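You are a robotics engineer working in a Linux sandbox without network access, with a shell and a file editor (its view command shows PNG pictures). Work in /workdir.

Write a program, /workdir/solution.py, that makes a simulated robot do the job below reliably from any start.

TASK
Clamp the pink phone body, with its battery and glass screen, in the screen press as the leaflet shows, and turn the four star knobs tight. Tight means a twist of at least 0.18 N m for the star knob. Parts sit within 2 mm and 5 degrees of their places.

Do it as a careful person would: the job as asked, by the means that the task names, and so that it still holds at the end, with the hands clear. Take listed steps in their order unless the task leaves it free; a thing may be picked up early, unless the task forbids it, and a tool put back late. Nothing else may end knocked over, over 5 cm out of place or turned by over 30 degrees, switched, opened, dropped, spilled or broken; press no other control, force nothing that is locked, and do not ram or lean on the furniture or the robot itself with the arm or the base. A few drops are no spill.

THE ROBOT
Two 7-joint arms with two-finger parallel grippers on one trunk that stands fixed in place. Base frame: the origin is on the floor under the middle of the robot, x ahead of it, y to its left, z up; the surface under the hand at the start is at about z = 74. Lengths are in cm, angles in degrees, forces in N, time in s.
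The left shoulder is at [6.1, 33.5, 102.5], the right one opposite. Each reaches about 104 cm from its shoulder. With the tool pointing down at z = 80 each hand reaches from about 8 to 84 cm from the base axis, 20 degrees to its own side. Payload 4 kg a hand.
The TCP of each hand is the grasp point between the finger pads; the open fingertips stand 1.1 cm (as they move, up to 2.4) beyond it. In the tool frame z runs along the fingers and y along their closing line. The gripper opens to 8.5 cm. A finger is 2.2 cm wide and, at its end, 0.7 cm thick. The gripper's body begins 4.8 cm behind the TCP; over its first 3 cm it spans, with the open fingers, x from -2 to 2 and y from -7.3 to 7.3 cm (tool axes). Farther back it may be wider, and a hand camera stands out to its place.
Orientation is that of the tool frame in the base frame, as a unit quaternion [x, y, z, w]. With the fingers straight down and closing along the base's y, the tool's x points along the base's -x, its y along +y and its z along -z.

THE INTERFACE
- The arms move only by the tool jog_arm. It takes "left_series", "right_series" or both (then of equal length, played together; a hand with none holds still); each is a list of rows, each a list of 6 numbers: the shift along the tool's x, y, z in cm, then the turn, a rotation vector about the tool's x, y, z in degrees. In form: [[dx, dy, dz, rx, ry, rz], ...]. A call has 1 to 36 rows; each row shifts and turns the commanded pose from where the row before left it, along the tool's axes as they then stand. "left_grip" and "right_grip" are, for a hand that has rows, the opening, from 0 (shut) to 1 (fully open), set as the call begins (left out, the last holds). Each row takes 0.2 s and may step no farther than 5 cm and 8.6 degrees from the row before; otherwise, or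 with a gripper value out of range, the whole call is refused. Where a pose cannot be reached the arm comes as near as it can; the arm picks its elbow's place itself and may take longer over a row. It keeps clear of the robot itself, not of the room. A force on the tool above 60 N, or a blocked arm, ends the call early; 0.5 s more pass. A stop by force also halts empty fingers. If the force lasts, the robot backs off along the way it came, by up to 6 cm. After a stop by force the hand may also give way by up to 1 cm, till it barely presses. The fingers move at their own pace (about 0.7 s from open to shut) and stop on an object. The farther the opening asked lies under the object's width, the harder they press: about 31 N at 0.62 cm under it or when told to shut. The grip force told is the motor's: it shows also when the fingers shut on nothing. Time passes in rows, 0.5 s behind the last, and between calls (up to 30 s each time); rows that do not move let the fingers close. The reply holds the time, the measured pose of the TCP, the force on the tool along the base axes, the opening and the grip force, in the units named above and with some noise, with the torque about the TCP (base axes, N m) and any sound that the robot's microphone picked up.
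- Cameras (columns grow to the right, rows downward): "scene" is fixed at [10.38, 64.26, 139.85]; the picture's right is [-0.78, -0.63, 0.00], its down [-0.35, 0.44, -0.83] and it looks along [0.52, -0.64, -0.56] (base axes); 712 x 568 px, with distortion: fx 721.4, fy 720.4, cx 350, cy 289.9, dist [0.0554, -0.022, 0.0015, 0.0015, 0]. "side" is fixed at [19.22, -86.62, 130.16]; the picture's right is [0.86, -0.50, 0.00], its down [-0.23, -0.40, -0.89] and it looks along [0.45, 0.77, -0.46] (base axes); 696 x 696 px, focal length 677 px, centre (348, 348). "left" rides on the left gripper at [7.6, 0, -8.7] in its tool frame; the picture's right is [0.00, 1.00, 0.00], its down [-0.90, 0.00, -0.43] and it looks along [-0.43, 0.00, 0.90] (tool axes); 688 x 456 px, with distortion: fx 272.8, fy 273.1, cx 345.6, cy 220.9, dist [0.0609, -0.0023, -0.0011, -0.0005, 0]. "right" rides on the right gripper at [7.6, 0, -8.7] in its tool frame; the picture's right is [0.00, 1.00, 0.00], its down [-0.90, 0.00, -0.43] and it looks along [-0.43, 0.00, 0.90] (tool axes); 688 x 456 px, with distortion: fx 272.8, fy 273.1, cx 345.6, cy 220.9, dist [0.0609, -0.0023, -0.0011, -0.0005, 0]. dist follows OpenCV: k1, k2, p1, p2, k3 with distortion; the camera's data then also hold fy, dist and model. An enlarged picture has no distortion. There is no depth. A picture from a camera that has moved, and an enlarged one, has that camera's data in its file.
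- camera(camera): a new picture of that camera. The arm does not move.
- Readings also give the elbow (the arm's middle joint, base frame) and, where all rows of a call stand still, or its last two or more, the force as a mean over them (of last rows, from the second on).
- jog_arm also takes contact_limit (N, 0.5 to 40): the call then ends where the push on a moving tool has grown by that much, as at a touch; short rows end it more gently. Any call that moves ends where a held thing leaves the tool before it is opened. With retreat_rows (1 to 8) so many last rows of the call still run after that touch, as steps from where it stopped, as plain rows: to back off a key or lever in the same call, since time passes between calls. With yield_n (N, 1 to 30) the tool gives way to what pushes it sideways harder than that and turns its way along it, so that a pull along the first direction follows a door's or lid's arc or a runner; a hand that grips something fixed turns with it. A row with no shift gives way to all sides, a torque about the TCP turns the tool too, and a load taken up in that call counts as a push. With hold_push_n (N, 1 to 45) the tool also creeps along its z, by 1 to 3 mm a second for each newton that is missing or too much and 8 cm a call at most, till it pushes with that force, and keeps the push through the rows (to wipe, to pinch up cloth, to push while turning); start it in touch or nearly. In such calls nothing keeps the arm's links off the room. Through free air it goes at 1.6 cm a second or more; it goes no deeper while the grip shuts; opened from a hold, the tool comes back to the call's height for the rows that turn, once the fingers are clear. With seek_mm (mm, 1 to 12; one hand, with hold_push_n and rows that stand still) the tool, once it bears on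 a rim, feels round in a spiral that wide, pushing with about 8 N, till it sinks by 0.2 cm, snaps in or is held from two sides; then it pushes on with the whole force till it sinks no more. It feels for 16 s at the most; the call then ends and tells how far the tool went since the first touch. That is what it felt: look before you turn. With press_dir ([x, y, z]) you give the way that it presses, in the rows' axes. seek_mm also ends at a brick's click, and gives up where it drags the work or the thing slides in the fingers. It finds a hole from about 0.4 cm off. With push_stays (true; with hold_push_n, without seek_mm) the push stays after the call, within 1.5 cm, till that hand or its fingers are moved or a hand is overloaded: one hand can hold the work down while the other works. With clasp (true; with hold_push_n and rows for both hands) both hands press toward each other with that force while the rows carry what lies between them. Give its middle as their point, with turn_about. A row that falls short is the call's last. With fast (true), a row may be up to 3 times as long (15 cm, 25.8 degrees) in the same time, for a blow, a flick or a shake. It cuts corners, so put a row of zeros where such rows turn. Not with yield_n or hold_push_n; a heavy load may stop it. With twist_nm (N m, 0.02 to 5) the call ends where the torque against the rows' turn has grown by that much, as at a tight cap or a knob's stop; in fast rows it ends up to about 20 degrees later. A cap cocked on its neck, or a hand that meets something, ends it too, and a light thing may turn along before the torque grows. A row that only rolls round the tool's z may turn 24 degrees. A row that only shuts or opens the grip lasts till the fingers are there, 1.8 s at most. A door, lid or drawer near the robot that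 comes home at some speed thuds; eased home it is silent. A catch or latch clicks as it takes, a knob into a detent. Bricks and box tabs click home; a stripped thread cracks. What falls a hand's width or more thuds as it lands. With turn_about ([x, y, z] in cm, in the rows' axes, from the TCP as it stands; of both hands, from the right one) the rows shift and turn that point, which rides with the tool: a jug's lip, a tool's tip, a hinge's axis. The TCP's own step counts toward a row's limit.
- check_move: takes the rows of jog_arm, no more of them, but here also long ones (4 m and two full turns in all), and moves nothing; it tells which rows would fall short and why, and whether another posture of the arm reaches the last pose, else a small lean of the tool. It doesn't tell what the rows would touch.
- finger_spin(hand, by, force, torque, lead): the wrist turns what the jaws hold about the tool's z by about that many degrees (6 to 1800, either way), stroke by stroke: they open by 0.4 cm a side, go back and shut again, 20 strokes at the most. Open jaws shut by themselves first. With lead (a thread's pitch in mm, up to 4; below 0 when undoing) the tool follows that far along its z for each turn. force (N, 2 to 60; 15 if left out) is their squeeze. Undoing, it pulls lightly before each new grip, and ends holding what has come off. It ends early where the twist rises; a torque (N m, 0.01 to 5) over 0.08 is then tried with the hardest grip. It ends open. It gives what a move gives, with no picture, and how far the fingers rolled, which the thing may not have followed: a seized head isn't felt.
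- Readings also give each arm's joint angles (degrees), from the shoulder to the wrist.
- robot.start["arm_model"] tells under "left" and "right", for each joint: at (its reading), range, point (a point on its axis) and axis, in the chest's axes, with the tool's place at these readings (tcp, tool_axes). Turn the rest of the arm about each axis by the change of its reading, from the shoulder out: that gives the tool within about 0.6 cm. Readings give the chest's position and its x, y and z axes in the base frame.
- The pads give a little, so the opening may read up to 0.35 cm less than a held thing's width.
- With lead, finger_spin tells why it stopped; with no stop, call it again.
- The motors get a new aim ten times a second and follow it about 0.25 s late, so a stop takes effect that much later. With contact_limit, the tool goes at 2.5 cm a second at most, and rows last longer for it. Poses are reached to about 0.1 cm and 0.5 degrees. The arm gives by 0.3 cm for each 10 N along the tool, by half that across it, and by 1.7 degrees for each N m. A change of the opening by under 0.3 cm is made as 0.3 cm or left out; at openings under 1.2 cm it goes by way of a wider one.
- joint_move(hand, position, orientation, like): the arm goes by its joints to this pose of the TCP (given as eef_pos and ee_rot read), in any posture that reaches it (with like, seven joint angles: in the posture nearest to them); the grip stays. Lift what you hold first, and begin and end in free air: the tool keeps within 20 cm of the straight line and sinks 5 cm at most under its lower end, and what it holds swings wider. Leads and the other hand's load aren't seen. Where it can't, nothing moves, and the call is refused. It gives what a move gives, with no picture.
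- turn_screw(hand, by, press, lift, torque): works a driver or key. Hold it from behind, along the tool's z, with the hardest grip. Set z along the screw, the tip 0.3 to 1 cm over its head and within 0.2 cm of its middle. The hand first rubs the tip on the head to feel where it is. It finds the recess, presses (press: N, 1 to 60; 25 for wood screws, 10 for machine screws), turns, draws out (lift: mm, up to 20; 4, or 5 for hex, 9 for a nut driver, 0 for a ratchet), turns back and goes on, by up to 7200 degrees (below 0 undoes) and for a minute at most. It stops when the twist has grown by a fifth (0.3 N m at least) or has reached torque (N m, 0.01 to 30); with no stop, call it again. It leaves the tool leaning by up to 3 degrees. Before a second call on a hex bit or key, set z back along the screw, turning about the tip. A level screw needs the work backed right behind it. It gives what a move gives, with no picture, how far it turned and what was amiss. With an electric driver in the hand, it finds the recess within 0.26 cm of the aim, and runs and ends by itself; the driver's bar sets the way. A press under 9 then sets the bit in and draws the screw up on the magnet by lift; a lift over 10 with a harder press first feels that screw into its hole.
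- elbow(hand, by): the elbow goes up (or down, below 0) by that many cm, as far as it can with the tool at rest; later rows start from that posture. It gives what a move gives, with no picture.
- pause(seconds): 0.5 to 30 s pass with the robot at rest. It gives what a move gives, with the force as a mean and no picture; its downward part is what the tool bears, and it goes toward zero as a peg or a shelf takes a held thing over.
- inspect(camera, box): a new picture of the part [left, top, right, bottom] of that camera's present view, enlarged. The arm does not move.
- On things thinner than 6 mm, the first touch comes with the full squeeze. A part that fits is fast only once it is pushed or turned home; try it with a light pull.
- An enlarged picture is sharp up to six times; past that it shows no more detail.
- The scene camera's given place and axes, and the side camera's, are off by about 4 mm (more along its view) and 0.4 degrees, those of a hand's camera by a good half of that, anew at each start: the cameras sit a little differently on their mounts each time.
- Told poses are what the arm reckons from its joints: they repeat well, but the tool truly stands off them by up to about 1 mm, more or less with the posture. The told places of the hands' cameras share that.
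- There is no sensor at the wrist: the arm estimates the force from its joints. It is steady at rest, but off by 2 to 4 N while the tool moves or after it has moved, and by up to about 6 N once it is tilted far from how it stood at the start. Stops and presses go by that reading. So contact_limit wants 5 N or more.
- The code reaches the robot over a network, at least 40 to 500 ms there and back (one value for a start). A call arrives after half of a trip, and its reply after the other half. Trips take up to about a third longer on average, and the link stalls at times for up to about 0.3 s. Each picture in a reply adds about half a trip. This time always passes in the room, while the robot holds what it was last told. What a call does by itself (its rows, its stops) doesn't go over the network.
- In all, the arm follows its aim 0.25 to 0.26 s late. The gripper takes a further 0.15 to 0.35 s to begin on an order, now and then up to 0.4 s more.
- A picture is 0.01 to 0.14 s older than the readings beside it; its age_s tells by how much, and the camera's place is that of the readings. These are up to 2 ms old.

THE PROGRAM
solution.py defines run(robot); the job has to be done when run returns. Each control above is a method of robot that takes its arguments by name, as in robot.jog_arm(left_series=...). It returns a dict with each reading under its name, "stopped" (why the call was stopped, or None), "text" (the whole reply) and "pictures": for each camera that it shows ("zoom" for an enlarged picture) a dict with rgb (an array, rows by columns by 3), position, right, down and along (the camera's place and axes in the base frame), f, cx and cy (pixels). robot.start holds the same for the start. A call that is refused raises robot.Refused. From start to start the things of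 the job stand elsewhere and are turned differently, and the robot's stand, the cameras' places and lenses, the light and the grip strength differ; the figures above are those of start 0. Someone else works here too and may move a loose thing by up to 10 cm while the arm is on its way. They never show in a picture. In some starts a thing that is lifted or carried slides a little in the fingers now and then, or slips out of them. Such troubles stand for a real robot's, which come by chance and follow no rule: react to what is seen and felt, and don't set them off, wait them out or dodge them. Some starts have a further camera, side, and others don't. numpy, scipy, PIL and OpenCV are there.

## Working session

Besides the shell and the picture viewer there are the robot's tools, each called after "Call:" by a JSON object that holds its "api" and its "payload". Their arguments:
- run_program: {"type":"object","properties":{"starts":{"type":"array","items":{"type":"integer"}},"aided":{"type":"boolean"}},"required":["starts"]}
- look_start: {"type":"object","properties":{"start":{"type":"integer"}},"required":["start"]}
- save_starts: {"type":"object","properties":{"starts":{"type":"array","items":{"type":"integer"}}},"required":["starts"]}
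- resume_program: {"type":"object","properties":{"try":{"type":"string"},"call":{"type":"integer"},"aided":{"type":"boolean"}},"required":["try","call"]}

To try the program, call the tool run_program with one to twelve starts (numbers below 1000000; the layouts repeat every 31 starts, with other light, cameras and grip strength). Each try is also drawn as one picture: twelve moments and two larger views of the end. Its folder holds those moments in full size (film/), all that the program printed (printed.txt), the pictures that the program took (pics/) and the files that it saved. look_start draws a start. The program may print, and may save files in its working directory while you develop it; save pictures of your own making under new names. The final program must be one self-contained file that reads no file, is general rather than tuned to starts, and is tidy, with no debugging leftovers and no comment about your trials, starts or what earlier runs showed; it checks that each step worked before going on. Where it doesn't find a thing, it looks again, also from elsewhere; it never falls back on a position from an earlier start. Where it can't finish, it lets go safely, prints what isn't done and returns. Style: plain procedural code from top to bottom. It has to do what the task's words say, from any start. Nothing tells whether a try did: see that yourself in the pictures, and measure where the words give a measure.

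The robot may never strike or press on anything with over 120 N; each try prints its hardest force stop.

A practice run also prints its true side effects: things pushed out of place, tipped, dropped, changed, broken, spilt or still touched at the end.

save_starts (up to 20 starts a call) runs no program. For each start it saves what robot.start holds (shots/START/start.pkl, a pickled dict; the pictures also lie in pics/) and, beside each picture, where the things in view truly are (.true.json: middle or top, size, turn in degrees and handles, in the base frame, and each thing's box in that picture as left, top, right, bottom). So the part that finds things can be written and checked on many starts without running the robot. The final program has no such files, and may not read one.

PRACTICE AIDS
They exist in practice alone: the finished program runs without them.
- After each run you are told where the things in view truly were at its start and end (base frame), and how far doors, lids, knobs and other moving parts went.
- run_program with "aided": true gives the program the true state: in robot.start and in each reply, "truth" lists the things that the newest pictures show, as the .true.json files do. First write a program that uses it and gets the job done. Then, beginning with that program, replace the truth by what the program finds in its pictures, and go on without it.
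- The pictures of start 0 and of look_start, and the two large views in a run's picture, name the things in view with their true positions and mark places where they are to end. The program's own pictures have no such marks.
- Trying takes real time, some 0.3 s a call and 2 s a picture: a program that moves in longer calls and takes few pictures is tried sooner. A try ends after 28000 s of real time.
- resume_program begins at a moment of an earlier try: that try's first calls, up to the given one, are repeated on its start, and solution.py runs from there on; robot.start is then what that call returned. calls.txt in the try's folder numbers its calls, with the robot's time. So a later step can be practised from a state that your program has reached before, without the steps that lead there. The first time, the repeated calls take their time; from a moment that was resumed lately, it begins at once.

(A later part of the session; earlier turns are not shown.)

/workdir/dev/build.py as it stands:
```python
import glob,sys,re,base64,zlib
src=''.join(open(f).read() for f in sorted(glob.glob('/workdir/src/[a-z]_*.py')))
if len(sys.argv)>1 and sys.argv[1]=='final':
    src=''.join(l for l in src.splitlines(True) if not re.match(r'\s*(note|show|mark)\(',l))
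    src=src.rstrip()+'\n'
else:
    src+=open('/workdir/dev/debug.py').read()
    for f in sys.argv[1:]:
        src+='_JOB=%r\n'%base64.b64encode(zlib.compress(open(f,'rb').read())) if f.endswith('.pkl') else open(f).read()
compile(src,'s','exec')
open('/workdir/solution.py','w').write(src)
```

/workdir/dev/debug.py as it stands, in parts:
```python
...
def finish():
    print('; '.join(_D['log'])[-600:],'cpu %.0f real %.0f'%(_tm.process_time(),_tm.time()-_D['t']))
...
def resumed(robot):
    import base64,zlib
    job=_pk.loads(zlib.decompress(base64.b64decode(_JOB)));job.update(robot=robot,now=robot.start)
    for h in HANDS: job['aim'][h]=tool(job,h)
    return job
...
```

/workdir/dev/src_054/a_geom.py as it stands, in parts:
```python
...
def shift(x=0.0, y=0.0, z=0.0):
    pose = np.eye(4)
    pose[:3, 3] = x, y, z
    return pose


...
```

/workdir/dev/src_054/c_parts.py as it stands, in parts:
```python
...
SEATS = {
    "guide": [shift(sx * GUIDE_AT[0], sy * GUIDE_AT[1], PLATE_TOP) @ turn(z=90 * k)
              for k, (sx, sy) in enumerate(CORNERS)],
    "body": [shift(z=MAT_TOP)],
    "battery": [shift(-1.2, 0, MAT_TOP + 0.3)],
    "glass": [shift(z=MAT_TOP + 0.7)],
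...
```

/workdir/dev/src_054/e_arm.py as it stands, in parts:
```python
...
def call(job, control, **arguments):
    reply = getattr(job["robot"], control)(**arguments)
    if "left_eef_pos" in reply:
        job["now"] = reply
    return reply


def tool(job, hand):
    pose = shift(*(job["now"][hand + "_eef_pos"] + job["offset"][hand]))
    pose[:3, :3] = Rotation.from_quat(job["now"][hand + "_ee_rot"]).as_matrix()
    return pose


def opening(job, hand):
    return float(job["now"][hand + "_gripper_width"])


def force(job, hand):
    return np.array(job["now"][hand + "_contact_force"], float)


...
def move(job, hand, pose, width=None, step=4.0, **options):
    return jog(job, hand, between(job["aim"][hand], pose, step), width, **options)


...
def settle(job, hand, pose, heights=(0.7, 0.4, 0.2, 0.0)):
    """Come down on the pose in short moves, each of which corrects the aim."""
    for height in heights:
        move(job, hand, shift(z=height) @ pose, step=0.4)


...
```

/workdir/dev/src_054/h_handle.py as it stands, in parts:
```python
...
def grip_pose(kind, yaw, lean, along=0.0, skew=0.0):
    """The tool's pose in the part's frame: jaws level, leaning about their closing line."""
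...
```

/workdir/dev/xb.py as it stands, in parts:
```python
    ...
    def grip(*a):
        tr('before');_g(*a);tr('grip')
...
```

Call:
{"api": "resume_program", "payload": {"try": "054_start147", "call": 240, "aided": true}}

```text
start 147: the program ran to its end; ended at 340 s after 26 calls; force stops 0; side effects: none; picture: runs/059_start147/film.png
truly, at the start (base frame, cm): corner guide middle [47.5, 15.3, 75.2], turned -23.0 degrees; corner guide middle [50.3, 3.0, 75.2], turned 77.0 degrees; corner guide middle [44.6, 9.4, 75.2], turned -63.0 degrees; corner guide middle [49.3, -16.4, 75.2], turned 71.0 degrees; pink phone body middle [44.6, 37.5, 75.3], turned -9.0 degrees; slim battery middle [43.2, 28.6, 75.2], turned -9.0 degrees; glass screen middle [68.7, 46.9, 75.1], turned -20.0 degrees; foam pad middle [65.6, 38.4, 75.3], turned -20.0 degrees; pressure plate middle [44.9, -4.1, 74.5], turned 175.0 degrees; cross bar middle [58.9, -9.2, 74.5], turned 57.0 degrees; cross bar middle [79.0, -13.0, 74.5], turned 78.0 degrees; star knob middle [43.1, -17.7, 75.0], turned 108.0 degrees; star knob middle [68.5, -8.5, 75.0], turned -179.0 degrees; star knob middle [74.3, 26.0, 75.0], turned -36.0 degrees; star knob middle [67.7, 0.8, 75.0], turned -115.0 degrees; parts rest middle [43.9, 33.0, 74.5], turned -99.0 degrees
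truly, at the end (base frame, cm): corner guide middle [63.2, 20.9, 76.6], turned 0.0 degrees; corner guide middle [57.8, 20.9, 76.6], turned 89.0 degrees; corner guide middle [63.2, 9.0, 76.6], turned -90.0 degrees; corner guide middle [57.9, 9.0, 76.6], turned -179.0 degrees; pink phone body middle [60.6, 14.9, 75.9], turned -90.0 degrees; slim battery middle [60.4, 16.1, 76.4], turned -90.0 degrees; glass screen middle [68.7, 46.9, 75.1], turned -20.0 degrees; foam pad middle [65.6, 38.4, 75.3], turned -20.0 degrees; pressure plate middle [44.9, -4.1, 74.5], turned 175.0 degrees; cross bar middle [58.9, -9.2, 74.5], turned 57.0 degrees; cross bar middle [79.0, -13.0, 74.5], turned 78.0 degrees; star knob middle [43.1, -17.7, 75.0], turned 108.0 degrees; star knob middle [68.5, -8.5, 75.0], turned -179.0 degrees; star knob middle [74.3, 26.0, 75.0], turned -36.0 degrees; star knob middle [67.7, 0.8, 75.0], turned -115.0 degrees; press base middle [60.5, 15.0, 76.9], turned -90.0 degrees
[60.42 16.18 75.84] [60.46 15.01 73.93]
before [([60.5, 15.0, 75.9], -90.0, 0), ([59.9, 16.2, 76.4], -90.0, 6)] [60.5  16.18 83.67] 4.81 0.1 [ 0.  -0.9  1.3]
grip [([60.5, 15.0, 75.9], -90.0, 0), ([59.9, 16.2, 76.4], -90.0, 6)] [60.49 16.15 83.65] 5.99 0.1 [ 0.1 -0.9  1.3]
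before [([60.5, 15.0, 75.9], -90.0, 0), ([59.9, 16.2, 76.4], -90.0, 6)] [60.44 16.17 78.63] 5.99 0.0 [-0.7 -1.8  1. ]
grip [([60.6, 15.0, 75.9], -90.0, 0), ([60.2, 16.2, 76.4], -90.0, 4)] [60.2  16.16 78.63] 4.0 2.3 [-3.4 -0.6  1. ]
before [([60.6, 14.9, 75.9], -90.0, 0), ([60.4, 16.1, 76.4], -90.0, 3)] [60.47 16.08 78.58] 4.03 3.1 [-7.7  1.4  2.8]
grip [([60.6, 14.9, 75.9], -90.0, 0), ([60.4, 16.1, 76.4], -90.0, 4)] [60.47 16.09 78.54] 4.85 0.2 [ 0.5 -1.3  1. ]
end [([60.6, 14.9, 75.9], -90.0, 0), ([60.4, 16.1, 76.4], -90.0, 4)] [60.87 16.02 84.57] 4.85 0.0 [ 0.8 -1.2 -1.3]
[18 335s] SQUARED -0.09 -0.56 -0.24 4.03 [-7.7  1.4  2.8] cpu 1 real 37
```

```bash
cd /workdir && cat > dev/xc.py <<'E'

def run(robot):
    job=resumed(robot)
    hand='left';seat=SEATS['battery'][0]
    job['loose']=[p for p in job['loose'] if p['kind'] not in('battery','body','guide')]
    job['placed']=[(k,s) for k in ('guide','body') for s in SEATS[k]]
    def tr(tag):
        r=call(job,'camera',camera='left')
        print(tag,[(t['centre'],t.get('tilt')) for t in r['truth'] if 'batt' in str(t.get('name')) or 'body' in str(t.get('name'))],tool(job,hand)[:3,3],opening(job,hand),job['now']['left_finger_force'],force(job,hand))
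    first=job['press'][hand]@seat@shift(z=.45)@grip_pose('battery',180,0)
    move(job,hand,shift(z=2)@first,5.9);settle(job,hand,first);tr('down')
    grip(job,hand,4.8);tr('4.8')
    for d in (.3,.5,.7,.9,1.1,1.3,1.5):
        move(job,hand,shift(d)@first,step=.1,touching=True);tr(d)
        if abs(force(job,hand)[0])>16: break
    move(job,hand,first,step=.2,touching=True);tr('back')
    finish()
E
python dev/build.py runs/055_start147/job.pkl dev/xc.py
```

```text
(no output)
```

Call:
{"api": "resume_program", "payload": {"try": "054_start147", "call": 240, "aided": true}}

```text
start 147: the program ran to its end; ended at 340 s after 24 calls; force stops 0; side effects: press cell is still touched; picture: runs/060_start147/film.png
truly, at the start (base frame, cm): corner guide middle [47.5, 15.3, 75.2], turned -23.0 degrees; corner guide middle [50.3, 3.0, 75.2], turned 77.0 degrees; corner guide middle [44.6, 9.4, 75.2], turned -63.0 degrees; corner guide middle [49.3, -16.4, 75.2], turned 71.0 degrees; pink phone body middle [44.6, 37.5, 75.3], turned -9.0 degrees; slim battery middle [43.2, 28.6, 75.2], turned -9.0 degrees; glass screen middle [68.7, 46.9, 75.1], turned -20.0 degrees; foam pad middle [65.6, 38.4, 75.3], turned -20.0 degrees; pressure plate middle [44.9, -4.1, 74.5], turned 175.0 degrees; cross bar middle [58.9, -9.2, 74.5], turned 57.0 degrees; cross bar middle [79.0, -13.0, 74.5], turned 78.0 degrees; star knob middle [43.1, -17.7, 75.0], turned 108.0 degrees; star knob middle [68.5, -8.5, 75.0], turned -179.0 degrees; star knob middle [74.3, 26.0, 75.0], turned -36.0 degrees; star knob middle [67.7, 0.8, 75.0], turned -115.0 degrees; parts rest middle [43.9, 33.0, 74.5], turned -99.0 degrees
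truly, at the end (base frame, cm): corner guide middle [63.2, 20.9, 76.6], turned 0.0 degrees; corner guide middle [57.8, 20.9, 76.6], turned 90.0 degrees; corner guide middle [63.2, 9.0, 76.6], turned -90.0 degrees; corner guide middle [57.8, 9.0, 76.6], turned -180.0 degrees; pink phone body middle [60.4, 14.9, 75.9], turned -90.0 degrees; slim battery middle [59.9, 16.2, 76.4], turned -90.0 degrees; glass screen middle [68.7, 46.9, 75.1], turned -20.0 degrees; foam pad middle [65.6, 38.4, 75.3], turned -20.0 degrees; pressure plate middle [44.9, -4.1, 74.5], turned 175.0 degrees; cross bar middle [58.9, -9.2, 74.5], turned 57.0 degrees; cross bar middle [79.0, -13.0, 74.5], turned 78.0 degrees; star knob middle [43.1, -17.7, 75.0], turned 108.0 degrees; star knob middle [68.5, -8.5, 75.0], turned -179.0 degrees; star knob middle [74.3, 26.0, 75.0], turned -36.0 degrees; star knob middle [67.7, 0.8, 75.0], turned -115.0 degrees; press base middle [60.5, 15.0, 76.9], turned -90.0 degrees
down [([60.5, 15.0, 75.9], 0), ([59.9, 16.2, 76.4], 6)] [60.53 16.22 78.73] 5.88 0.1 [-1.  -0.8  1.7]
4.8 [([60.6, 14.9, 75.9], 0), ([60.0, 16.2, 76.4], 3)] [60.53 16.21 78.76] 4.81 0.5 [-0.8 -0.5  3.3]
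0.3 [([60.6, 14.9, 75.9], 0), ([60.0, 16.2, 76.4], 3)] [60.73 16.21 78.79] 4.85 0.8 [-2.6  0.   4.3]
0.5 [([60.6, 14.9, 75.9], 0), ([60.1, 16.2, 76.4], 3)] [60.89 16.22 78.8 ] 4.85 0.7 [-3.9 -1.   3.1]
0.7 [([60.6, 14.9, 75.9], 0), ([60.1, 16.2, 76.4], 3)] [61.12 16.24 78.8 ] 4.85 1.6 [-3.1 -1.3  3.2]
0.9 [([60.6, 15.0, 75.9], 0), ([60.1, 16.2, 76.4], 3)] [61.31 16.27 78.79] 4.85 1.5 [-2.6 -0.9  3.8]
1.1 [([60.6, 14.9, 75.9], 0), ([60.1, 16.2, 76.4], 3)] [61.56 16.21 78.79] 4.85 1.6 [-3.1 -0.5  4.2]
1.3 [([60.6, 15.0, 75.9], 0), ([60.1, 16.2, 76.4], 3)] [61.74 16.23 78.79] 4.85 1.4 [-2.8 -0.6  3.1]
1.5 [([60.6, 15.0, 75.9], 0), ([60.1, 16.2, 76.4], 3)] [61.92 16.24 78.77] 4.85 1.1 [-3.9 -1.5  3.9]
back [([60.4, 14.9, 75.9], 0), ([59.9, 16.2, 76.4], 3)] [60.53 16.2  78.76] 4.85 0.0 [ 3.  -2.   2.5]
 cpu 0 real 56
```

```bash
cd /workdir && sed -i "s/shift(z=.45)/shift(z=.36+tip(5.8)-tip(4))/; s/first,5.9)/first,5.8)/; /grip(job,hand,4.8)/d; s/(.3,.5,.7,.9,1.1,1.3,1.5)/(.6,.9,1.1,1.3,1.5,1.7,1.9)/" dev/xc.py && python dev/build.py runs/055_start147/job.pkl dev/xc.py
```

```text
(no output)
```

Call:
{"api": "resume_program", "payload": {"try": "054_start147", "call": 240, "aided": true}}

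```text
start 147: the program ran to its end; ended at 339 s after 22 calls; force stops 0; side effects: none; picture: runs/061_start147/film.png
truly, at the start (base frame, cm): corner guide middle [47.5, 15.3, 75.2], turned -23.0 degrees; corner guide middle [50.3, 3.0, 75.2], turned 77.0 degrees; corner guide middle [44.6, 9.4, 75.2], turned -63.0 degrees; corner guide middle [49.3, -16.4, 75.2], turned 71.0 degrees; pink phone body middle [44.6, 37.5, 75.3], turned -9.0 degrees; slim battery middle [43.2, 28.6, 75.2], turned -9.0 degrees; glass screen middle [68.7, 46.9, 75.1], turned -20.0 degrees; foam pad middle [65.6, 38.4, 75.3], turned -20.0 degrees; pressure plate middle [44.9, -4.1, 74.5], turned 175.0 degrees; cross bar middle [58.9, -9.2, 74.5], turned 57.0 degrees; cross bar middle [79.0, -13.0, 74.5], turned 78.0 degrees; star knob middle [43.1, -17.7, 75.0], turned 108.0 degrees; star knob middle [68.5, -8.5, 75.0], turned -179.0 degrees; star knob middle [74.3, 26.0, 75.0], turned -36.0 degrees; star knob middle [67.7, 0.8, 75.0], turned -115.0 degrees; parts rest middle [43.9, 33.0, 74.5], turned -99.0 degrees
truly, at the end (base frame, cm): corner guide middle [63.2, 20.9, 76.6], turned 0.0 degrees; corner guide middle [57.8, 20.9, 76.6], turned 89.0 degrees; corner guide middle [63.2, 9.0, 76.6], turned -90.0 degrees; corner guide middle [57.9, 9.0, 76.6], turned -179.0 degrees; pink phone body middle [60.6, 14.9, 75.9], turned -90.0 degrees; slim battery middle [60.7, 16.2, 76.4], turned -90.0 degrees; glass screen middle [68.7, 46.9, 75.1], turned -20.0 degrees; foam pad middle [65.6, 38.4, 75.3], turned -20.0 degrees; pressure plate middle [44.9, -4.1, 74.5], turned 175.0 degrees; cross bar middle [58.9, -9.2, 74.5], turned 57.0 degrees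; cross bar middle [79.0, -13.0, 74.5], turned 78.0 degrees; star knob middle [43.1, -17.7, 75.0], turned 108.0 degrees; star knob middle [68.5, -8.5, 75.0], turned -179.0 degrees; star knob middle [74.3, 26.0, 75.0], turned -36.0 degrees; star knob middle [67.7, 0.8, 75.0], turned -115.0 degrees; press base middle [60.5, 15.0, 76.9], turned -90.0 degrees
down [([60.5, 15.0, 75.9], 0), ([59.9, 16.2, 76.4], 6)] [60.54 16.25 78.34] 5.81 0.1 [-0.5  0.1  1.6]
0.6 [([60.6, 14.9, 75.9], 0), ([60.0, 16.2, 76.4], 6)] [60.96 16.21 78.26] 5.85 0.7 [-3.5 -0.8  1.7]
0.9 [([60.6, 14.9, 75.9], 0), ([60.3, 16.2, 76.4], 7)] [61.23 16.2  78.28] 5.88 1.7 [-4.7  0.1  1.6]
1.1 [([60.6, 14.9, 75.9], 0), ([60.4, 16.2, 76.4], 6)] [61.3  16.21 78.23] 5.88 2.7 [-5.2  1.   0.9]
1.3 [([60.6, 14.9, 76.0], 0), ([60.4, 16.2, 76.4], 6)] [61.39 16.19 78.18] 5.99 4.1 [-10.7   1.1   0.9]
1.5 [([60.6, 14.9, 75.9], 0), ([60.7, 16.1, 76.4], 5)] [61.64 16.15 78.18] 5.96 4.0 [-7.2  0.2 -0.2]
1.7 [([60.6, 14.9, 75.9], 0), ([60.7, 16.1, 76.4], 5)] [61.71 16.13 78.15] 5.99 4.0 [-9.2  1.3  0.3]
1.9 [([60.6, 14.9, 75.9], 0), ([60.7, 16.1, 76.4], 5)] [61.76 16.13 78.11] 6.03 6.3 [-11.7   1.    1.3]
back [([60.6, 14.9, 75.9], 0), ([60.7, 16.2, 76.4], 5)] [60.55 16.21 78.29] 5.81 0.1 [ 1.7 -0.5  0.2]
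 cpu 1 real 41
```

```bash
cd /workdir && ls && ls src dev && wc -l src/* && cat src/i_act.py
```

```text
dev
pics
runs
shots
solution.py
src
start0
view
dev:
b1.py
b2.py
b3.py
build.py
c10.py
c11.py
c12.py
c13.py
c14.py
c15.py
c16.py
c9.py
cal1.py
cal2.py
core.py
debug.py
dims.py
ed.py
f1.py
final_031.py
final_042.py
final_054.py
h1.py
k1.py
l0.py
l1.py
l2.py
l29.py
l3.py
l4.py
l5.py
leaf.py
lf
lg
lib0.py
m1.py
mont.py
ortho.py
p1.py
p2.py
p3.py
p4.py
p5.py
pic.py
pn.py
q1.py
src_021
src_027
src_031
src_034
src_036
src_037
src_042
src_054
st1.py
st2.py
st3.py
st4.py
t1.py
t2.py
t3.py
t4.py
x1.py
x2.py
x3.py
x4.py
x5.py
x6.py
x7.py
x8.py
x9.py
xb.py
xc.py
xd.py
xe.py
xf.py
xg.py
xk.py
xr.py
xs.py

src:
a_geom.py
b_shapes.py
c_parts.py
d_vision.py
e_arm.py
f_look.py
g_find.py
g_gone.py
h_handle.py
i_act.py
k_knobs.py
y_begin.py
z_run.py
   100 src/a_geom.py
   102 src/b_shapes.py
   108 src/c_parts.py
   268 src/d_vision.py
   325 src/e_arm.py
   119 src/f_look.py
   149 src/g_find.py
   188 src/g_gone.py
   296 src/h_handle.py
   481 src/i_act.py
   138 src/k_knobs.py
    21 src/y_begin.py
    33 src/z_run.py
  2328 total
# ---------------------------------------------------------------- taking and placing

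def forget(job, part):
    job["loose"] = [other for other in job["loose"] if other is not part]


def rise(job, hand, by, width=None):
    move(job, hand, drawn_in(job, hand, shift(z=by) @ job["aim"][hand]), width, step=1.5)


def showing(shapes, part):
    """What shows of a part from above: no markings, if it lies face down."""
    shape = shapes[part["kind"]]
    return subset(shape, ~shape["marked"]) if part.get("face down") else shape


def check_load(job):
    """See how the held part lies in the fingers now. Gives its pose on the bench."""
    load = job["load"]
    hand, kind = load["hand"], load["kind"]
    squeeze = np.diag([1, opening(job, hand) / load["grasp"]["width"] if kind == "foam" else 1, 1, 1])
    shape = moved(showing(OVER_PRESS, load), squeeze)
    shot = look(job, hand, around(kind, tool(job, hand) @ load["pose"], 0.6))
    pose = shot["tool"] @ load["pose"] @ inv(load.get("bias", np.eye(4)))
    freedom = (0.2, 0.2, 0.1, 1.5, 1.5, 2)
    fit = refine([shot], moved(showing(HUELESS, load), squeeze), pose, (0.05, 0.05, 0.03, 0.4, 0.4, 0.8), 0.08)
    shifted = max((refine([shot], shape, pose @ shift(x), freedom, reach)
                   for x, reach in ((0, 0.25), (-0.12, 0.08), (0.12, 0.08))), key=lambda other: other["share"])
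    if shifted["share"] > fit["share"] + (0.05 if "bias" in load else 0.02):
        fit = shifted
    if fit["share"] < 0.8 or fit["weakest"] < 0.55:
        pad = shot["tool"] @ shift(z=tip(opening(job, hand)))
        poses = [pad @ turn(y=a) @ inv(pad) @ pose @ shift(z=z) for a in range(-24, 25, 4) for z in (0, -0.4)]
        other = search(shot, shape, poses + turned(pose, range(-28, 29, 4)), 1.2, freedom)
        if quality(other) > quality(fit) + 0.12:
            fit = other
    show("held " + kind, shot, fit)
    note("  held", kind, gap(pose, fit["pose"]), fit["share"], fit["weakest"], tone_share(shot, kind, fit["pose"]), opening(job, hand))
    if fit["share"] > 0.5:
        # One picture tells the distance poorly; the height at which the part was taken tells it better.
        slid = abs(fit["pose"][2, 3] - pose[2, 3]) > 0.16
        load.setdefault("bias", np.eye(4) if slid else inv(fit["pose"]) @ along_sight(shot, fit["pose"], pose[2, 3]))
        load["pose"] = inv(shot["tool"]) @ fit["pose"] @ load["bias"]
    return tool(job, hand) @ load["pose"]


def carrying(job, pose):
    """The tool's pose that brings the held part to this pose."""
    return pose @ inv(job["load"]["pose"])


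def check_part(job, hand, part):
    """Look whether a loose part still lies where it was seen. Gives its pose if so."""
    kind, pose = part["kind"], part["pose"]
    if not part.get("askew"):
        return sight(job, hand, kind, pose, (-8, 0, 8), 0.5 if part.get("measured") else 0.72)
    shot, cover = look(job, hand, around(kind, pose, 0.8)), cover_of(job, hand, pose)
    fit = refine([shot], showing(OVER_PRESS, part), pose, (0.05, 0.05, 0.03, 0.3, 0.3, 0.5), 0.3, cover)
    show("askew " + kind, shot, fit)
    note("  askew", kind, gap(pose, fit["pose"]), fit["share"])
    return fit["pose"] if fit["share"] > 0.4 else None


def pick(job, choice):
    """Take the part as planned. Gives False if it has to be looked for and planned anew."""
    hand, part, grasp = choice["hand"], choice["part"], choice["grasp"]
    kind, goal, boxes = part["kind"], part["pose"] @ grasp["pose"], obstacles(job, hand, part)
    height = min(np.ptp(around(kind, part["pose"], 0)[:, 2]), 2.4)
    over = [drawn_in(job, hand, backed_off(goal, height + more)) for more in (3.5, 5, 7, 9)]
    take_turn(job, hand)
    travel(job, hand, max(over, key=lambda pose: min(room(job, hand, pose, FULL_WIDTH, boxes), 0.3)), FULL_WIDTH)
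    pose = check_part(job, hand, part)
    if pose is None:
        return False
    goal = pose @ grasp["pose"]
    jog(job, hand, [job["aim"][hand]] * 3 + between(job["aim"][hand], backed_off(goal, height + 1.0), 1.0),
        choice["width"])
    settle(job, hand, backed_off(goal, height + 0.3), (0.3, 0))
    move(job, hand, goal, step=0.3, contact_limit=8)
    note("BLOCKED", gap(goal, tool(job, hand)), force(job, hand)) if tool(job, hand)[2, 3] > goal[2, 3] + 0.3 else 0
    if tool(job, hand)[2, 3] < goal[2, 3] + 0.3:
        move(job, hand, goal)
        grip(job, hand, grasp["width"] - (0.45 if kind == "foam" else 0.9))
        note("  gripped", opening(job, hand), job["now"][hand + "_finger_force"], gap(goal, tool(job, hand)))
        if max(grasp["width"] - EMPTY, 0.04) < opening(job, hand) < max(grasp["span"], KINDS[kind]["width"]) + 0.35:
            job["load"] = {"hand": hand, "kind": kind, "grasp": grasp, "face down": part.get("face down"),
                           "pose": inv(tool(job, hand)) @ goal @ inv(grasp["held"])}
            if not move(job, hand, drawn_in(job, hand, shift(z=2) @ goal), step=0.5, contact_limit=14):
                return True
            job["load"] = None
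        grip(job, hand, choice["width"])
    note("MISSED", kind)
    job["misses"].append((kind, hand, grasp["pose"]))
    move(job, hand, drawn_in(job, hand, backed_off(goal, 6)), step=1.5)
    return False


def let_go(job, hand, by=LET_GO):
    job["load"] = None
    grip(job, hand, opening(job, hand) + by)
    move(job, hand, drawn_in(job, hand, backed_off(job["aim"][hand], 6)), step=1.5)


def set_down(job, pose):
    hand, kind = job["load"]["hand"], job["load"]["kind"]
    travel(job, hand, carrying(job, shift(z=2.5) @ pose))
    check_load(job)
    move(job, hand, carrying(job, shift(z=1.5) @ pose), step=1.0)
    move(job, hand, carrying(job, shift(z=-0.1) @ pose), step=0.2, contact_limit=6)
    held, over = tool(job, hand) @ job["load"]["pose"], job["load"]["face down"]
    let_go(job, hand, 1.4)
    if tilt_of(held) < 10:
        job["loose"].append({"kind": kind, "pose": level(held, job["press"][hand][2, 3]),
                             "askew": over, "face down": over})
    else:
        seek(job, kind, held)


def put_aside(job):
    """Set the held part down on another, free spot, as upright as the grip allows."""
    load = job["load"]
    hand, kind = load["hand"], load["kind"]
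    rest = load["grasp"]["rest"]
    rest = shift(z=-apply(rest, SKINS[kind]["triangle"])[..., 2].min()) @ rest
    poses = [pose @ rest for spot in free_spots(job, hand, kind) for pose in turned(shift(*spot), range(0, 360, 20))]
    boxes = obstacles(job, hand)
    poses = [pose for pose in poses if reachable(job, hand, carrying(job, pose), 1.5) and lies_free(kind, pose, boxes)]
    if load["face down"] and tilt_of(rest) < 60:
        bench = job["press"][hand][2, 3]
        poses = [pose for pose in poses if can_turn_over(job, kind, level(pose, bench), boxes)] or poses
    poses.sort(key=lambda pose: apart(pose, job["press"][hand] @ shift(y=-14))
               + 40 * (apart(pose, job["aim"][hand] @ load["pose"]) < 7)
               + norm(gap(job["aim"][hand], carrying(job, pose)) * (0.5, 0.5, 0.5, 0.1, 0.1, 0.1)))
    for lift in (0.0, 0.3, 0.6, 1.0, 1.5):
        for pose in poses[:150]:
            if can_hold(job, hand, carrying(job, shift(z=lift) @ pose), opening(job, hand) + 1.4, boxes):
                note("ASIDE", kind, pose[:3, 3], round(tilt_of(pose)), lift)
                set_down(job, shift(z=lift) @ pose)
                return
    raise GiveUp("there is no room to set the %s down" % KINDS[kind]["name"])


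def check_press(job, hand, kind, seat):
    """Measure from here what a part of this kind fits into. Gives the press's pose to match."""
    press, load = job["press"][hand], job["load"]
    shot = look(job, hand, around("press", press, 0))
    cover = apply(press, assembly(job)["triangle"][len(assembly(job, ["guide"])["triangle"]):])
    shape = assembly(job, ["guide"])
    if kind == "battery":
        shape, cover = moved(SHAPES["body"], SEATS["body"][0]), apply(press, shape["triangle"])
    if load:
        cover = np.concatenate([cover, apply(shot["tool"] @ load["pose"], SHAPES[load["kind"]]["triangle"])])
    mouth = shift(*seat[:2, 3], KINDS[kind]["entry"])
    shape, freedom = moved(shape, inv(mouth)), (0.1, 0.1, 0.004, 0.1, 0.1, 0.3)
    fit = refine([shot], shape, press @ mouth, freedom, 0.2, cover)
    if fit["weakest"] < 0.45:
        poses = [pose @ mouth for pose in turned(press, (-3, 0, 3))]
        fit = max(fit, search(shot, shape, poses, 1.5, freedom, cover), key=lambda f: f["share"])
    if fit["share"] < 0.35:
        shot, poses = look(job, hand), [pose @ mouth for pose in turned(press, range(-30, 31, 3))]
        fit = search(shot, shape, poses, 10, freedom, cover, 0.3)
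    show("press", shot, fit)
    note("  press", gap(press @ mouth, fit["pose"]), fit["share"], fit["weakest"], fit["length"])
    found = fit["pose"] @ inv(mouth) if fit["share"] > 0.45 else press
    if apart(found, press) > 0.4 or abs(gap(press, found)[5]) > 1.5:
        note("PRESS MOVED", gap(press, found))
        job["press"] = {h: pose @ level(inv(press) @ found, 0) for h, pose in job["press"].items()}
    return found


def height_over(kind, seat, pose):
    """How far the highest corner of a part's foot stands over its seat."""
    x, y, _ = KINDS[kind]["size"]
    return float(apply(inv(seat) @ pose, ring(oblong(x / 2, y / 2), 0))[:, 2].max())


def check_grip(job, seat):
    """Where the part has slid in the fingers, make sure that it can still be brought to its seat."""
    load = job["load"]
    hand, kind = load["hand"], load["kind"]
    slid = gap(inv(load["grasp"]["held"]), load["pose"])
    if norm(slid[:3]) > 0.3 or norm(slid[3:5]) > 3.5:
        note("SLID", kind, slid)
        pose = carrying(job, job["press"][hand] @ seat @ shift(z=0.45))
        if kind == "knob" or not can_hold(job, hand, pose, opening(job, hand) + LET_GO, obstacles(job, hand)):
            raise Awkward


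def line_up(job, seat, offset):
    """Bring the held part just over the mouth of its seat. Gives the seat's pose on the bench."""
    hand, kind = job["load"]["hand"], job["load"]["kind"]
    depth = KINDS[kind]["entry"] - seat[2, 3]
    for _ in range(4):
        check_grip(job, seat)
        travel(job, hand, drawn_in(job, hand, carrying(job, job["press"][hand] @ seat @ shift(z=depth + HOVER))))
        held = check_load(job)
        target = check_press(job, hand, kind, seat) @ shift(*offset) @ seat
        off = gap(target @ shift(z=depth + HOVER), held)
        if norm(off[:3]) < 0.8 and norm(off[3:]) < 3:
            break
    settle(job, hand, carrying(job, target @ shift(z=depth + 0.2)))
    note("  hover", gap(target, tool(job, hand) @ job["load"]["pose"]), force(job, hand))
    if apart(target, tool(job, hand) @ job["load"]["pose"]) > 0.35:
        raise Awkward
    return target


def push_down(job, hand, pose, newtons):
    """Go down to the pose and on till the hand pushes with that force, then ease off."""
    if not move(job, hand, shift(z=-newtons / 14) @ pose, step=0.15, contact_limit=newtons):
        slack = tool(job, hand)[2, 3] - job["aim"][hand][2, 3]
        move(job, hand, shift(z=slack - 0.05) @ job["aim"][hand], touching=True)


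def insert(job, seat):
    """Lower the held part into its seat and push it home; where it catches, try a little to the side.

    A flat part that catches at one end tilts up there, and so shows which way it has to go.
    """
    hand, kind = job["load"]["hand"], job["load"]["kind"]
    spec = KINDS[kind]
    depth = spec["entry"] - seat[2, 3]
    drift = np.zeros(2)
    for offset in spec["play"] * FEELING:
        target = line_up(job, seat, offset + drift)
        move(job, hand, carrying(job, target @ shift(z=max(depth - 0.5, -0.1))), step=0.1,
             contact_limit=10 if kind == "guide" else 6)
        note("  entered", gap(target, tool(job, hand) @ job["load"]["pose"]), depth, force(job, hand))
        if kind == "battery":
            return
        held = check_load(job)
        if height_over(kind, target, held) < depth - 0.2:
            if kind == "foam":
                move(job, hand, carrying(job, target @ shift(z=0.1)), step=0.15, contact_limit=6)
                return
            if kind == "glass":
                # The phone has play between the guides; its screen goes half of the way with it.
                target = shift(*job["phone shift"] / 2) @ target
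            for push in spec["pushes"]:
                push_down(job, hand, carrying(job, target), push)
                note("  pushed", push, gap(target, tool(job, hand) @ job["load"]["pose"]), force(job, hand))
                height = height_over(kind, target, check_load(job))
                if height < 0.12:
                    break
            if height < 0.3:
                return
        elif kind not in ("guide", "bar") and tilt_of(inv(target) @ held) > 1:
            drift += 0.08 * unit((seat @ inv(target) @ held)[:2, 2])
        note("RETRY", kind, drift)
        rise(job, hand, 1.5)
    raise Awkward


def tamp(job, hand, point, width, newtons):
    """Press on a point with the fingertips. Gives how far over it they come to rest."""
    pose = job["aim"][hand]
    tips = apply(pose, [(x, 0, tip(width)) for x in (-1.1, 0, 1.1)])
    goal = shift(*(point - np.r_[tips[1, :2], tips[:, 2].min()])) @ pose
    travel(job, hand, shift(z=max(pose[2, 3] - goal[2, 3], 1.0)) @ goal)
    move(job, hand, shift(z=0.9) @ goal, step=1.0)
    push_down(job, hand, goal, newtons)
    height = tool(job, hand)[2, 3] - goal[2, 3]
    note("  tamped", newtons, height)
    rise(job, hand, 1)
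    return height


def press_home(job, hand, kind, target):
    """Press a part down into its seat, in the middle and toward both ends. Tells whether it went down."""
    top, width = KINDS[kind]["size"][2], 0.0 if kind == "guide" else 1.6
    points = {"guide": [(0.45, 0.45)], "body": [(4.2, 0), (-5.4, 0)]}.get(kind, [(0, 0), (-1.6, 0), (1.6, 0)])
    grip(job, hand, width)
    for newtons in (15, 25, 36) if kind in ("battery", "guide") else (6,):
        height = max([tamp(job, hand, apply(target, (x, y, top)), width, newtons) for x, y in points][-2:])
        if height < 0.07:
            break
    rise(job, hand, 6, 6.0)
    return height < 0.15


def look_at_seat(job, hand, kind, seat):
    """Look for a part that has been let go over a seat. Gives the seat's pose, and the part's or None."""
    target = check_press(job, hand, kind, seat) @ seat
    shot, shape = look(job, hand, around(kind, target, 0.7)), OVER_PRESS[kind]
    cover = apply(target @ inv(seat), assembly(job, but=seat)["triangle"])
    starts = [(start @ shift(z=z), reach) for z, reach in ((0, 0.12), (0, 0.3), (0.4, 0.2))
              for start in turned(target, range(0, 60, 10) if kind == "knob" else [0])]
    if kind == "battery":
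        shape = subset(shape, shape["marked"])
        starts += [(target @ shift(0.3 * x, 0.3 * y, 0.2) @ turn(6 * y, -3.5 * x), 0.25) for x, y in FEELING[2:6]]
    fit = max((refine([shot], shape, start, (0.2, 0.2, 0.1, 1, 1, 3), reach, cover) for start, reach in starts),
              key=lambda fit: fit["share"])
    show("placed " + kind, shot, fit)
    note("PLACED", kind, gap(target, fit["pose"]), fit["share"], fit["weakest"], tone_share(shot, kind, fit["pose"], cover))
    there = fit["share"] > (0.72 if kind == "battery" else 0.55) and tone_share(shot, kind, fit["pose"], cover) > 0.3
    return target, fit["pose"] if there else None


def in_seat(kind, target, pose, reach, height):
    if pose is None or apart(pose, target) > reach or height_over(kind, target, pose) > height:
        return False
    return kind == "knob" or abs(wrap(yaw_of(pose) - yaw_of(target), KINDS[kind]["period"])) < max(5, 7 * reach)


def find_at_seat(job, choice, last, reach, height):
    """Find a part that was last at that place. Gives its seat's pose, and its own unless it lies farther off."""
    hand, kind, seat = choice["hand"], choice["part"]["kind"], choice["seat"]
    target, pose = job["press"][hand] @ seat, None
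    if apart(last, target) < 2:
        target, pose = look_at_seat(job, hand, kind, seat)
    if in_seat(kind, target, pose, reach, height):
        return target, pose
    note("UNSEATED", kind)
    part = seek(job, kind, last)
    if part is None or part.get("face down") or not in_seat(kind, target, part["pose"], reach, max(height, 0.3)):
        return target, None
    forget(job, part)
    take_turn(job, hand)
    travel(job, hand, drawn_in(job, hand, shift(z=6) @ target @ choice["grasp"]["held"]))
    return target, part["pose"]


def square_up(job, choice, target, pose):
    """Shut the jaws round a battery that rides on the rim of its bay, and slide it up to the far wall.

    Where it is off lengthwise only, they take it toward the end that stands up.
    """
    hand, width = choice["hand"], KINDS["battery"]["width"]
    along, across, *_, yaw = gap(target, pose)
    end = along + np.copysign(1.5, along) if abs(across) < 0.25 and abs(along) > 0.1 else 0.0
    wide = min(width + 0.8 + 2 * abs(across) + 0.06 * abs(yaw), FULL_WIDTH)
    past = -0.5 * unit(np.array([along, across]))
    first, last = (target @ shift(x, y, 0.38) @ choice["grasp"]["held"] for x, y in ((end, 0), past + (end - along, 0)))
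    travel(job, hand, drawn_in(job, hand, shift(z=5) @ first))
    grip(job, hand, wide)
    settle(job, hand, shift(z=1) @ first, (0.3, 0))
    move(job, hand, first, step=0.2, contact_limit=6)
    if tool(job, hand)[2, 3] < first[2, 3] + 0.2:
        move(job, hand, first, touching=True)
        grip(job, hand, width - 0.15)
        move(job, hand, last, step=0.1, contact_limit=12)
        note("SQUARED", along, across, yaw, opening(job, hand), force(job, hand))
        grip(job, hand, width + LET_GO)
    rise(job, hand, 6)


def bed_battery(job, choice, last):
    """Work the battery into its bay. Tells whether it is then felt and seen to lie there."""
    hand, seat = choice["hand"], choice["seat"]
    target, pose = find_at_seat(job, choice, last, 2, 0.9)
    for again in range(5):
        if pose is not None and (again or apart(pose, target) > 0.12):
            square_up(job, choice, target, pose)
            target, pose = find_at_seat(job, choice, target, 2, 0.9)
        if pose is None:
            return False
        if not in_seat("battery", target, pose, 0.25, 0.9):
            continue
        felt = press_home(job, hand, "battery", target)
        target, pose = find_at_seat(job, choice, target, 2, 0.9)
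        if felt and in_seat("battery", target, pose, 0.25, 0.3):
            job["phone shift"] = np.clip((target - check_press(job, hand, "body", seat) @ seat)[:2, 3], -0.1, 0.1)
            note("  phone shift", job["phone shift"])
            return True
    if pose is not None:
        seek(job, "battery", target)
    return False


def check_seated(job, choice, last):
    """Tell whether a part, last held at that place, has ended in its seat; else find where it lies."""
    kind = choice["part"]["kind"]
    if kind == "battery":
        return bed_battery(job, choice, last)
    target, pose = find_at_seat(job, choice, last, 0.25, {"guide": 0.7, "bar": 0.5, "knob": 0.9}.get(kind, 0.4))
    if pose is not None and kind not in ("bar", "knob") and height_over(kind, target, pose) > 0.22:
        note("PRESSING", kind)
        press_home(job, choice["hand"], kind, target)
        target, pose = find_at_seat(job, choice, target, 0.25, 0.25)
    return pose is not None


def push_free(job, part):
    """Push a part that no grip can get at toward the open bench. Gives where to look for it then."""
    push = plan_push(job, part) or plan_push(dict(job, caution=0.3), part)
    if push is None:
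        return part["pose"]
    hand, pose, way = push
    note("PUSH", part["kind"], hand, pose[:3, 3], round(180 - tilt_of(pose)), way)
    take_turn(job, hand)
    grip(job, hand, 0.0)
    travel(job, hand, drawn_in(job, hand, shift(z=5) @ pose))
    settle(job, hand, shift(z=2) @ pose, (0.3, 0))
    move(job, hand, pose, step=0.3, contact_limit=6)
    if tool(job, hand)[2, 3] < pose[2, 3] + 0.35:
        move(job, hand, pose, touching=True)
        move(job, hand, shift(*way) @ pose, step=0.5, contact_limit=10)
        note("  pushed", gap(pose, tool(job, hand)), force(job, hand))
        move(job, hand, shift(*(-0.4 * unit(way))) @ job["aim"][hand])
    place = shift(*(tool(job, hand) - pose)[:2, 3]) @ part["pose"]
    rise(job, hand, 8)
    return place


def choose(job, kind):
    """The next thing to do with a part of this kind.

    Where no grip is open, the part gets a closer look, then a wider choice of grips, and then a push.
    """
    for _ in range(8):
        seek(job, kind)
        seated, parts = seatings(job, kind), [part for part in job["loose"] if part["kind"] == kind]
        if not parts:
            raise GiveUp("the %s was not found" % KINDS[kind]["name"])
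        for caution in (1.0, 0.3):
            plans = [p for p in (plan(dict(job, caution=caution), part, seated) for part in parts) if p]
            if plans:
                return min(plans, key=lambda p: p["effort"])
        note("NOPLAN", kind)
        for part in parts:
            if part.get("measured") and not part["askew"]:
                part["askew"] = True
            else:
                place = push_free(job, part) if part.get("measured") else part["pose"]
                forget(job, part)
                locate(job, kind, place)
    raise GiveUp("the fingers cannot get at the %s" % KINDS[kind]["name"])


def deliver(job, choice):
    """Take the held part where the plan says and let it go. Tells whether that was in its seat."""
    if "spot" in choice:
        set_down(job, choice["spot"])
        return False
    if "seat" in choice:
        try:
            if job["load"]["kind"] == "knob":
                start_knob(job, choice["seat"], choice["grasp"]["lean"])
            else:
                insert(job, choice["seat"])
            let_go(job, choice["hand"])
            return True
        except Awkward:
            note("AWKWARD")
            job["misses"].append((job["load"]["kind"], choice["hand"], choice["grasp"]["pose"]))
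    put_aside(job)
    return False


def fit_part(job, kind):
    """Fetch one part of this kind and put it in its place."""
    for _ in range(24):
        mark(job)
        choice = choose(job, kind)
        hand, part = choice["hand"], choice["part"]
        note("PLAN", kind, hand, gap(DOWN, choice["grasp"]["pose"]), choice["width"], part["pose"][:3, 3], round(tilt_of(part["pose"])), [k for k in ("spot", "seat") if k in choice])
        try:
            taken = pick(job, choice)
            forget(job, part)
            if not taken:
                note("AGAIN", kind)
                seek(job, kind, part["pose"])
                continue
            check_load(job)
            if not deliver(job, choice):
                continue
            last = job["press"][hand] @ choice["seat"]
        except Slipped:
            note("SLIPPED", kind, tool(job, hand)[:3, 3])
            last, job["load"] = tool(job, hand) @ job["load"]["pose"], None
            forget(job, part)
            grip(job, hand, choice["grasp"]["width"] + LET_GO)
            rise(job, hand, 6)
        if "seat" not in choice:
            seek(job, kind, last)
        elif check_seated(job, choice, last):
            job["placed"].append((kind, choice["seat"] @ shift(z=0.5) if kind == "knob" else choice["seat"]))
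            return
    raise GiveUp("the %s could not be put in its place" % KINDS[kind]["name"])
```

```bash
cd /workdir && cat dev/xb.py dev/xc.py dev/build.py && diff -r dev/src_054 src
```

```text
def run(robot):
    job=resumed(robot)
    hand='left';seat=SEATS['battery'][0]
    part=[p for p in job['loose'] if p['kind']=='battery'][0]
    job['loose']=[p for p in job['loose'] if p['kind'] not in('battery','body','guide')]
    job['placed']=[(k,s) for k in ('guide','body') for s in SEATS[k]]
    def tr(tag):
        r=call(job,'camera',camera='left')
        print(tag,[(t['centre'],t['yaw'],t.get('tilt')) for t in r['truth'] if 'batt' in str(t.get('name')) or 'body' in str(t.get('name'))],tool(job,hand)[:3,3],opening(job,hand),job['now']['left_finger_force'],force(job,hand))
        show(tag,look(job,hand,around('battery',job['press'][hand]@seat,.8)))
    global grip
    _g=grip
    def grip(*a):
        tr('before');_g(*a);tr('grip')
    ch={'hand':hand,'seat':seat,'part':part,'grasp':{'held':grip_pose('battery',180,0)}}
    target,pose=find_at_seat(job,ch,job['press'][hand]@seat,2,.9);print(target[:3,3],job['press'][hand][:3,3])
    square_up(job,ch,target,pose);tr('end')
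    finish()

def run(robot):
    job=resumed(robot)
    hand='left';seat=SEATS['battery'][0]
    job['loose']=[p for p in job['loose'] if p['kind'] not in('battery','body','guide')]
    job['placed']=[(k,s) for k in ('guide','body') for s in SEATS[k]]
    def tr(tag):
        r=call(job,'camera',camera='left')
        print(tag,[(t['centre'],t.get('tilt')) for t in r['truth'] if 'batt' in str(t.get('name')) or 'body' in str(t.get('name'))],tool(job,hand)[:3,3],opening(job,hand),job['now']['left_finger_force'],force(job,hand))
    first=job['press'][hand]@seat@shift(z=.36+tip(5.8)-tip(4))@grip_pose('battery',180,0)
    move(job,hand,shift(z=2)@first,5.8);settle(job,hand,first);tr('down')
    for d in (.6,.9,1.1,1.3,1.5,1.7,1.9):
        move(job,hand,shift(d)@first,step=.1,touching=True);tr(d)
        if abs(force(job,hand)[0])>16: break
    move(job,hand,first,step=.2,touching=True);tr('back')
    finish()
import glob,sys,re,base64,zlib
src=''.join(open(f).read() for f in sorted(glob.glob('/workdir/src/[a-z]_*.py')))
if len(sys.argv)>1 and sys.argv[1]=='final':
    src=''.join(l for l in src.splitlines(True) if not re.match(r'\s*(note|show|mark)\(',l))
    src=src.rstrip()+'\n'
else:
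    src+=open('/workdir/dev/debug.py').read()
    for f in sys.argv[1:]:
        src+='_JOB=%r\n'%base64.b64encode(zlib.compress(open(f,'rb').read())) if f.endswith('.pkl') else open(f).read()
compile(src,'s','exec')
open('/workdir/solution.py','w').write(src)
diff -r dev/src_054/i_act.py src/i_act.py
254,255c254,255
< def tamp(job, hand, point, width, newtons, draw=None):
<     """Press on a point with the fingertips, and move it if a motion is given. Gives how far over it they rest."""
---
> def tamp(job, hand, point, width, newtons):
>     """Press on a point with the fingertips. Gives how far over it they come to rest."""
262,265d261
<     if draw is not None:
<         move(job, hand, draw @ job["aim"][hand], step=0.15, touching=True, hold_push_n=newtons)
<         note("DRAWN", gap(goal, tool(job, hand)), force(job, hand))
<         job["aim"][hand], job["doubt"][hand] = tool(job, hand), 4.0
272,276c268,269
< def press_home(job, hand, kind, target, pose):
<     """Press a part down into its seat, in the middle and toward both ends. Tells whether it went down.
< 
<     A battery that rides on the rim of its bay is first drawn off it.
<     """
---
> def press_home(job, hand, kind, target):
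>     """Press a part down into its seat, in the middle and toward both ends. Tells whether it went down."""
280,282d272
<     if kind == "battery" and apart(pose, target) > 0.12:
<         draw = shift(*(0.15 * unit((target - pose)[:2, 3]))) @ level(target, 0) @ inv(level(pose, 0))
<         tamp(job, hand, apply(pose, (0, 0, top)), width, 7, draw)
310,311c300,302
<     return (pose is not None and apart(pose, target) < reach and height_over(kind, target, pose) < height
<             and (kind == "knob" or abs(wrap(yaw_of(pose) - yaw_of(target), KINDS[kind]["period"])) < 5))
---
>     if pose is None or apart(pose, target) > reach or height_over(kind, target, pose) > height:
>         return False
>     return kind == "knob" or abs(wrap(yaw_of(pose) - yaw_of(target), KINDS[kind]["period"])) < max(5, 7 * reach)
331a323,346
> def square_up(job, choice, target, pose):
>     """Shut the jaws round a battery that rides on the rim of its bay, and slide it up to the far wall.
> 
>     Where it is off lengthwise only, they take it toward the end that stands up.
>     """
>     hand, width = choice["hand"], KINDS["battery"]["width"]
>     along, across, *_, yaw = gap(target, pose)
>     end = along + np.copysign(1.5, along) if abs(across) < 0.25 and abs(along) > 0.1 else 0.0
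>     wide = min(width + 0.8 + 2 * abs(across) + 0.06 * abs(yaw), FULL_WIDTH)
>     past = -0.5 * unit(np.array([along, across]))
>     first, last = (target @ shift(x, y, 0.38) @ choice["grasp"]["held"] for x, y in ((end, 0), past + (end - along, 0)))
>     travel(job, hand, drawn_in(job, hand, shift(z=5) @ first))
>     grip(job, hand, wide)
>     settle(job, hand, shift(z=1) @ first, (0.3, 0))
>     move(job, hand, first, step=0.2, contact_limit=6)
>     if tool(job, hand)[2, 3] < first[2, 3] + 0.2:
>         move(job, hand, first, touching=True)
>         grip(job, hand, width - 0.15)
>         move(job, hand, last, step=0.1, contact_limit=12)
>         note("SQUARED", along, across, yaw, opening(job, hand), force(job, hand))
>         grip(job, hand, width + LET_GO)
>     rise(job, hand, 6)
> 
> 
336c351,354
<     for _ in range(4):
---
>     for again in range(5):
>         if pose is not None and (again or apart(pose, target) > 0.12):
>             square_up(job, choice, target, pose)
>             target, pose = find_at_seat(job, choice, target, 2, 0.9)
339c357,359
<         felt = press_home(job, hand, "battery", target, pose)
---
>         if not in_seat("battery", target, pose, 0.25, 0.9):
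>             continue
>         felt = press_home(job, hand, "battery", target)
345c365,366
<     seek(job, "battery", target)
---
>     if pose is not None:
>         seek(job, "battery", target)
357c378
<         press_home(job, choice["hand"], kind, target, pose)
---
>         press_home(job, choice["hand"], kind, target)
```

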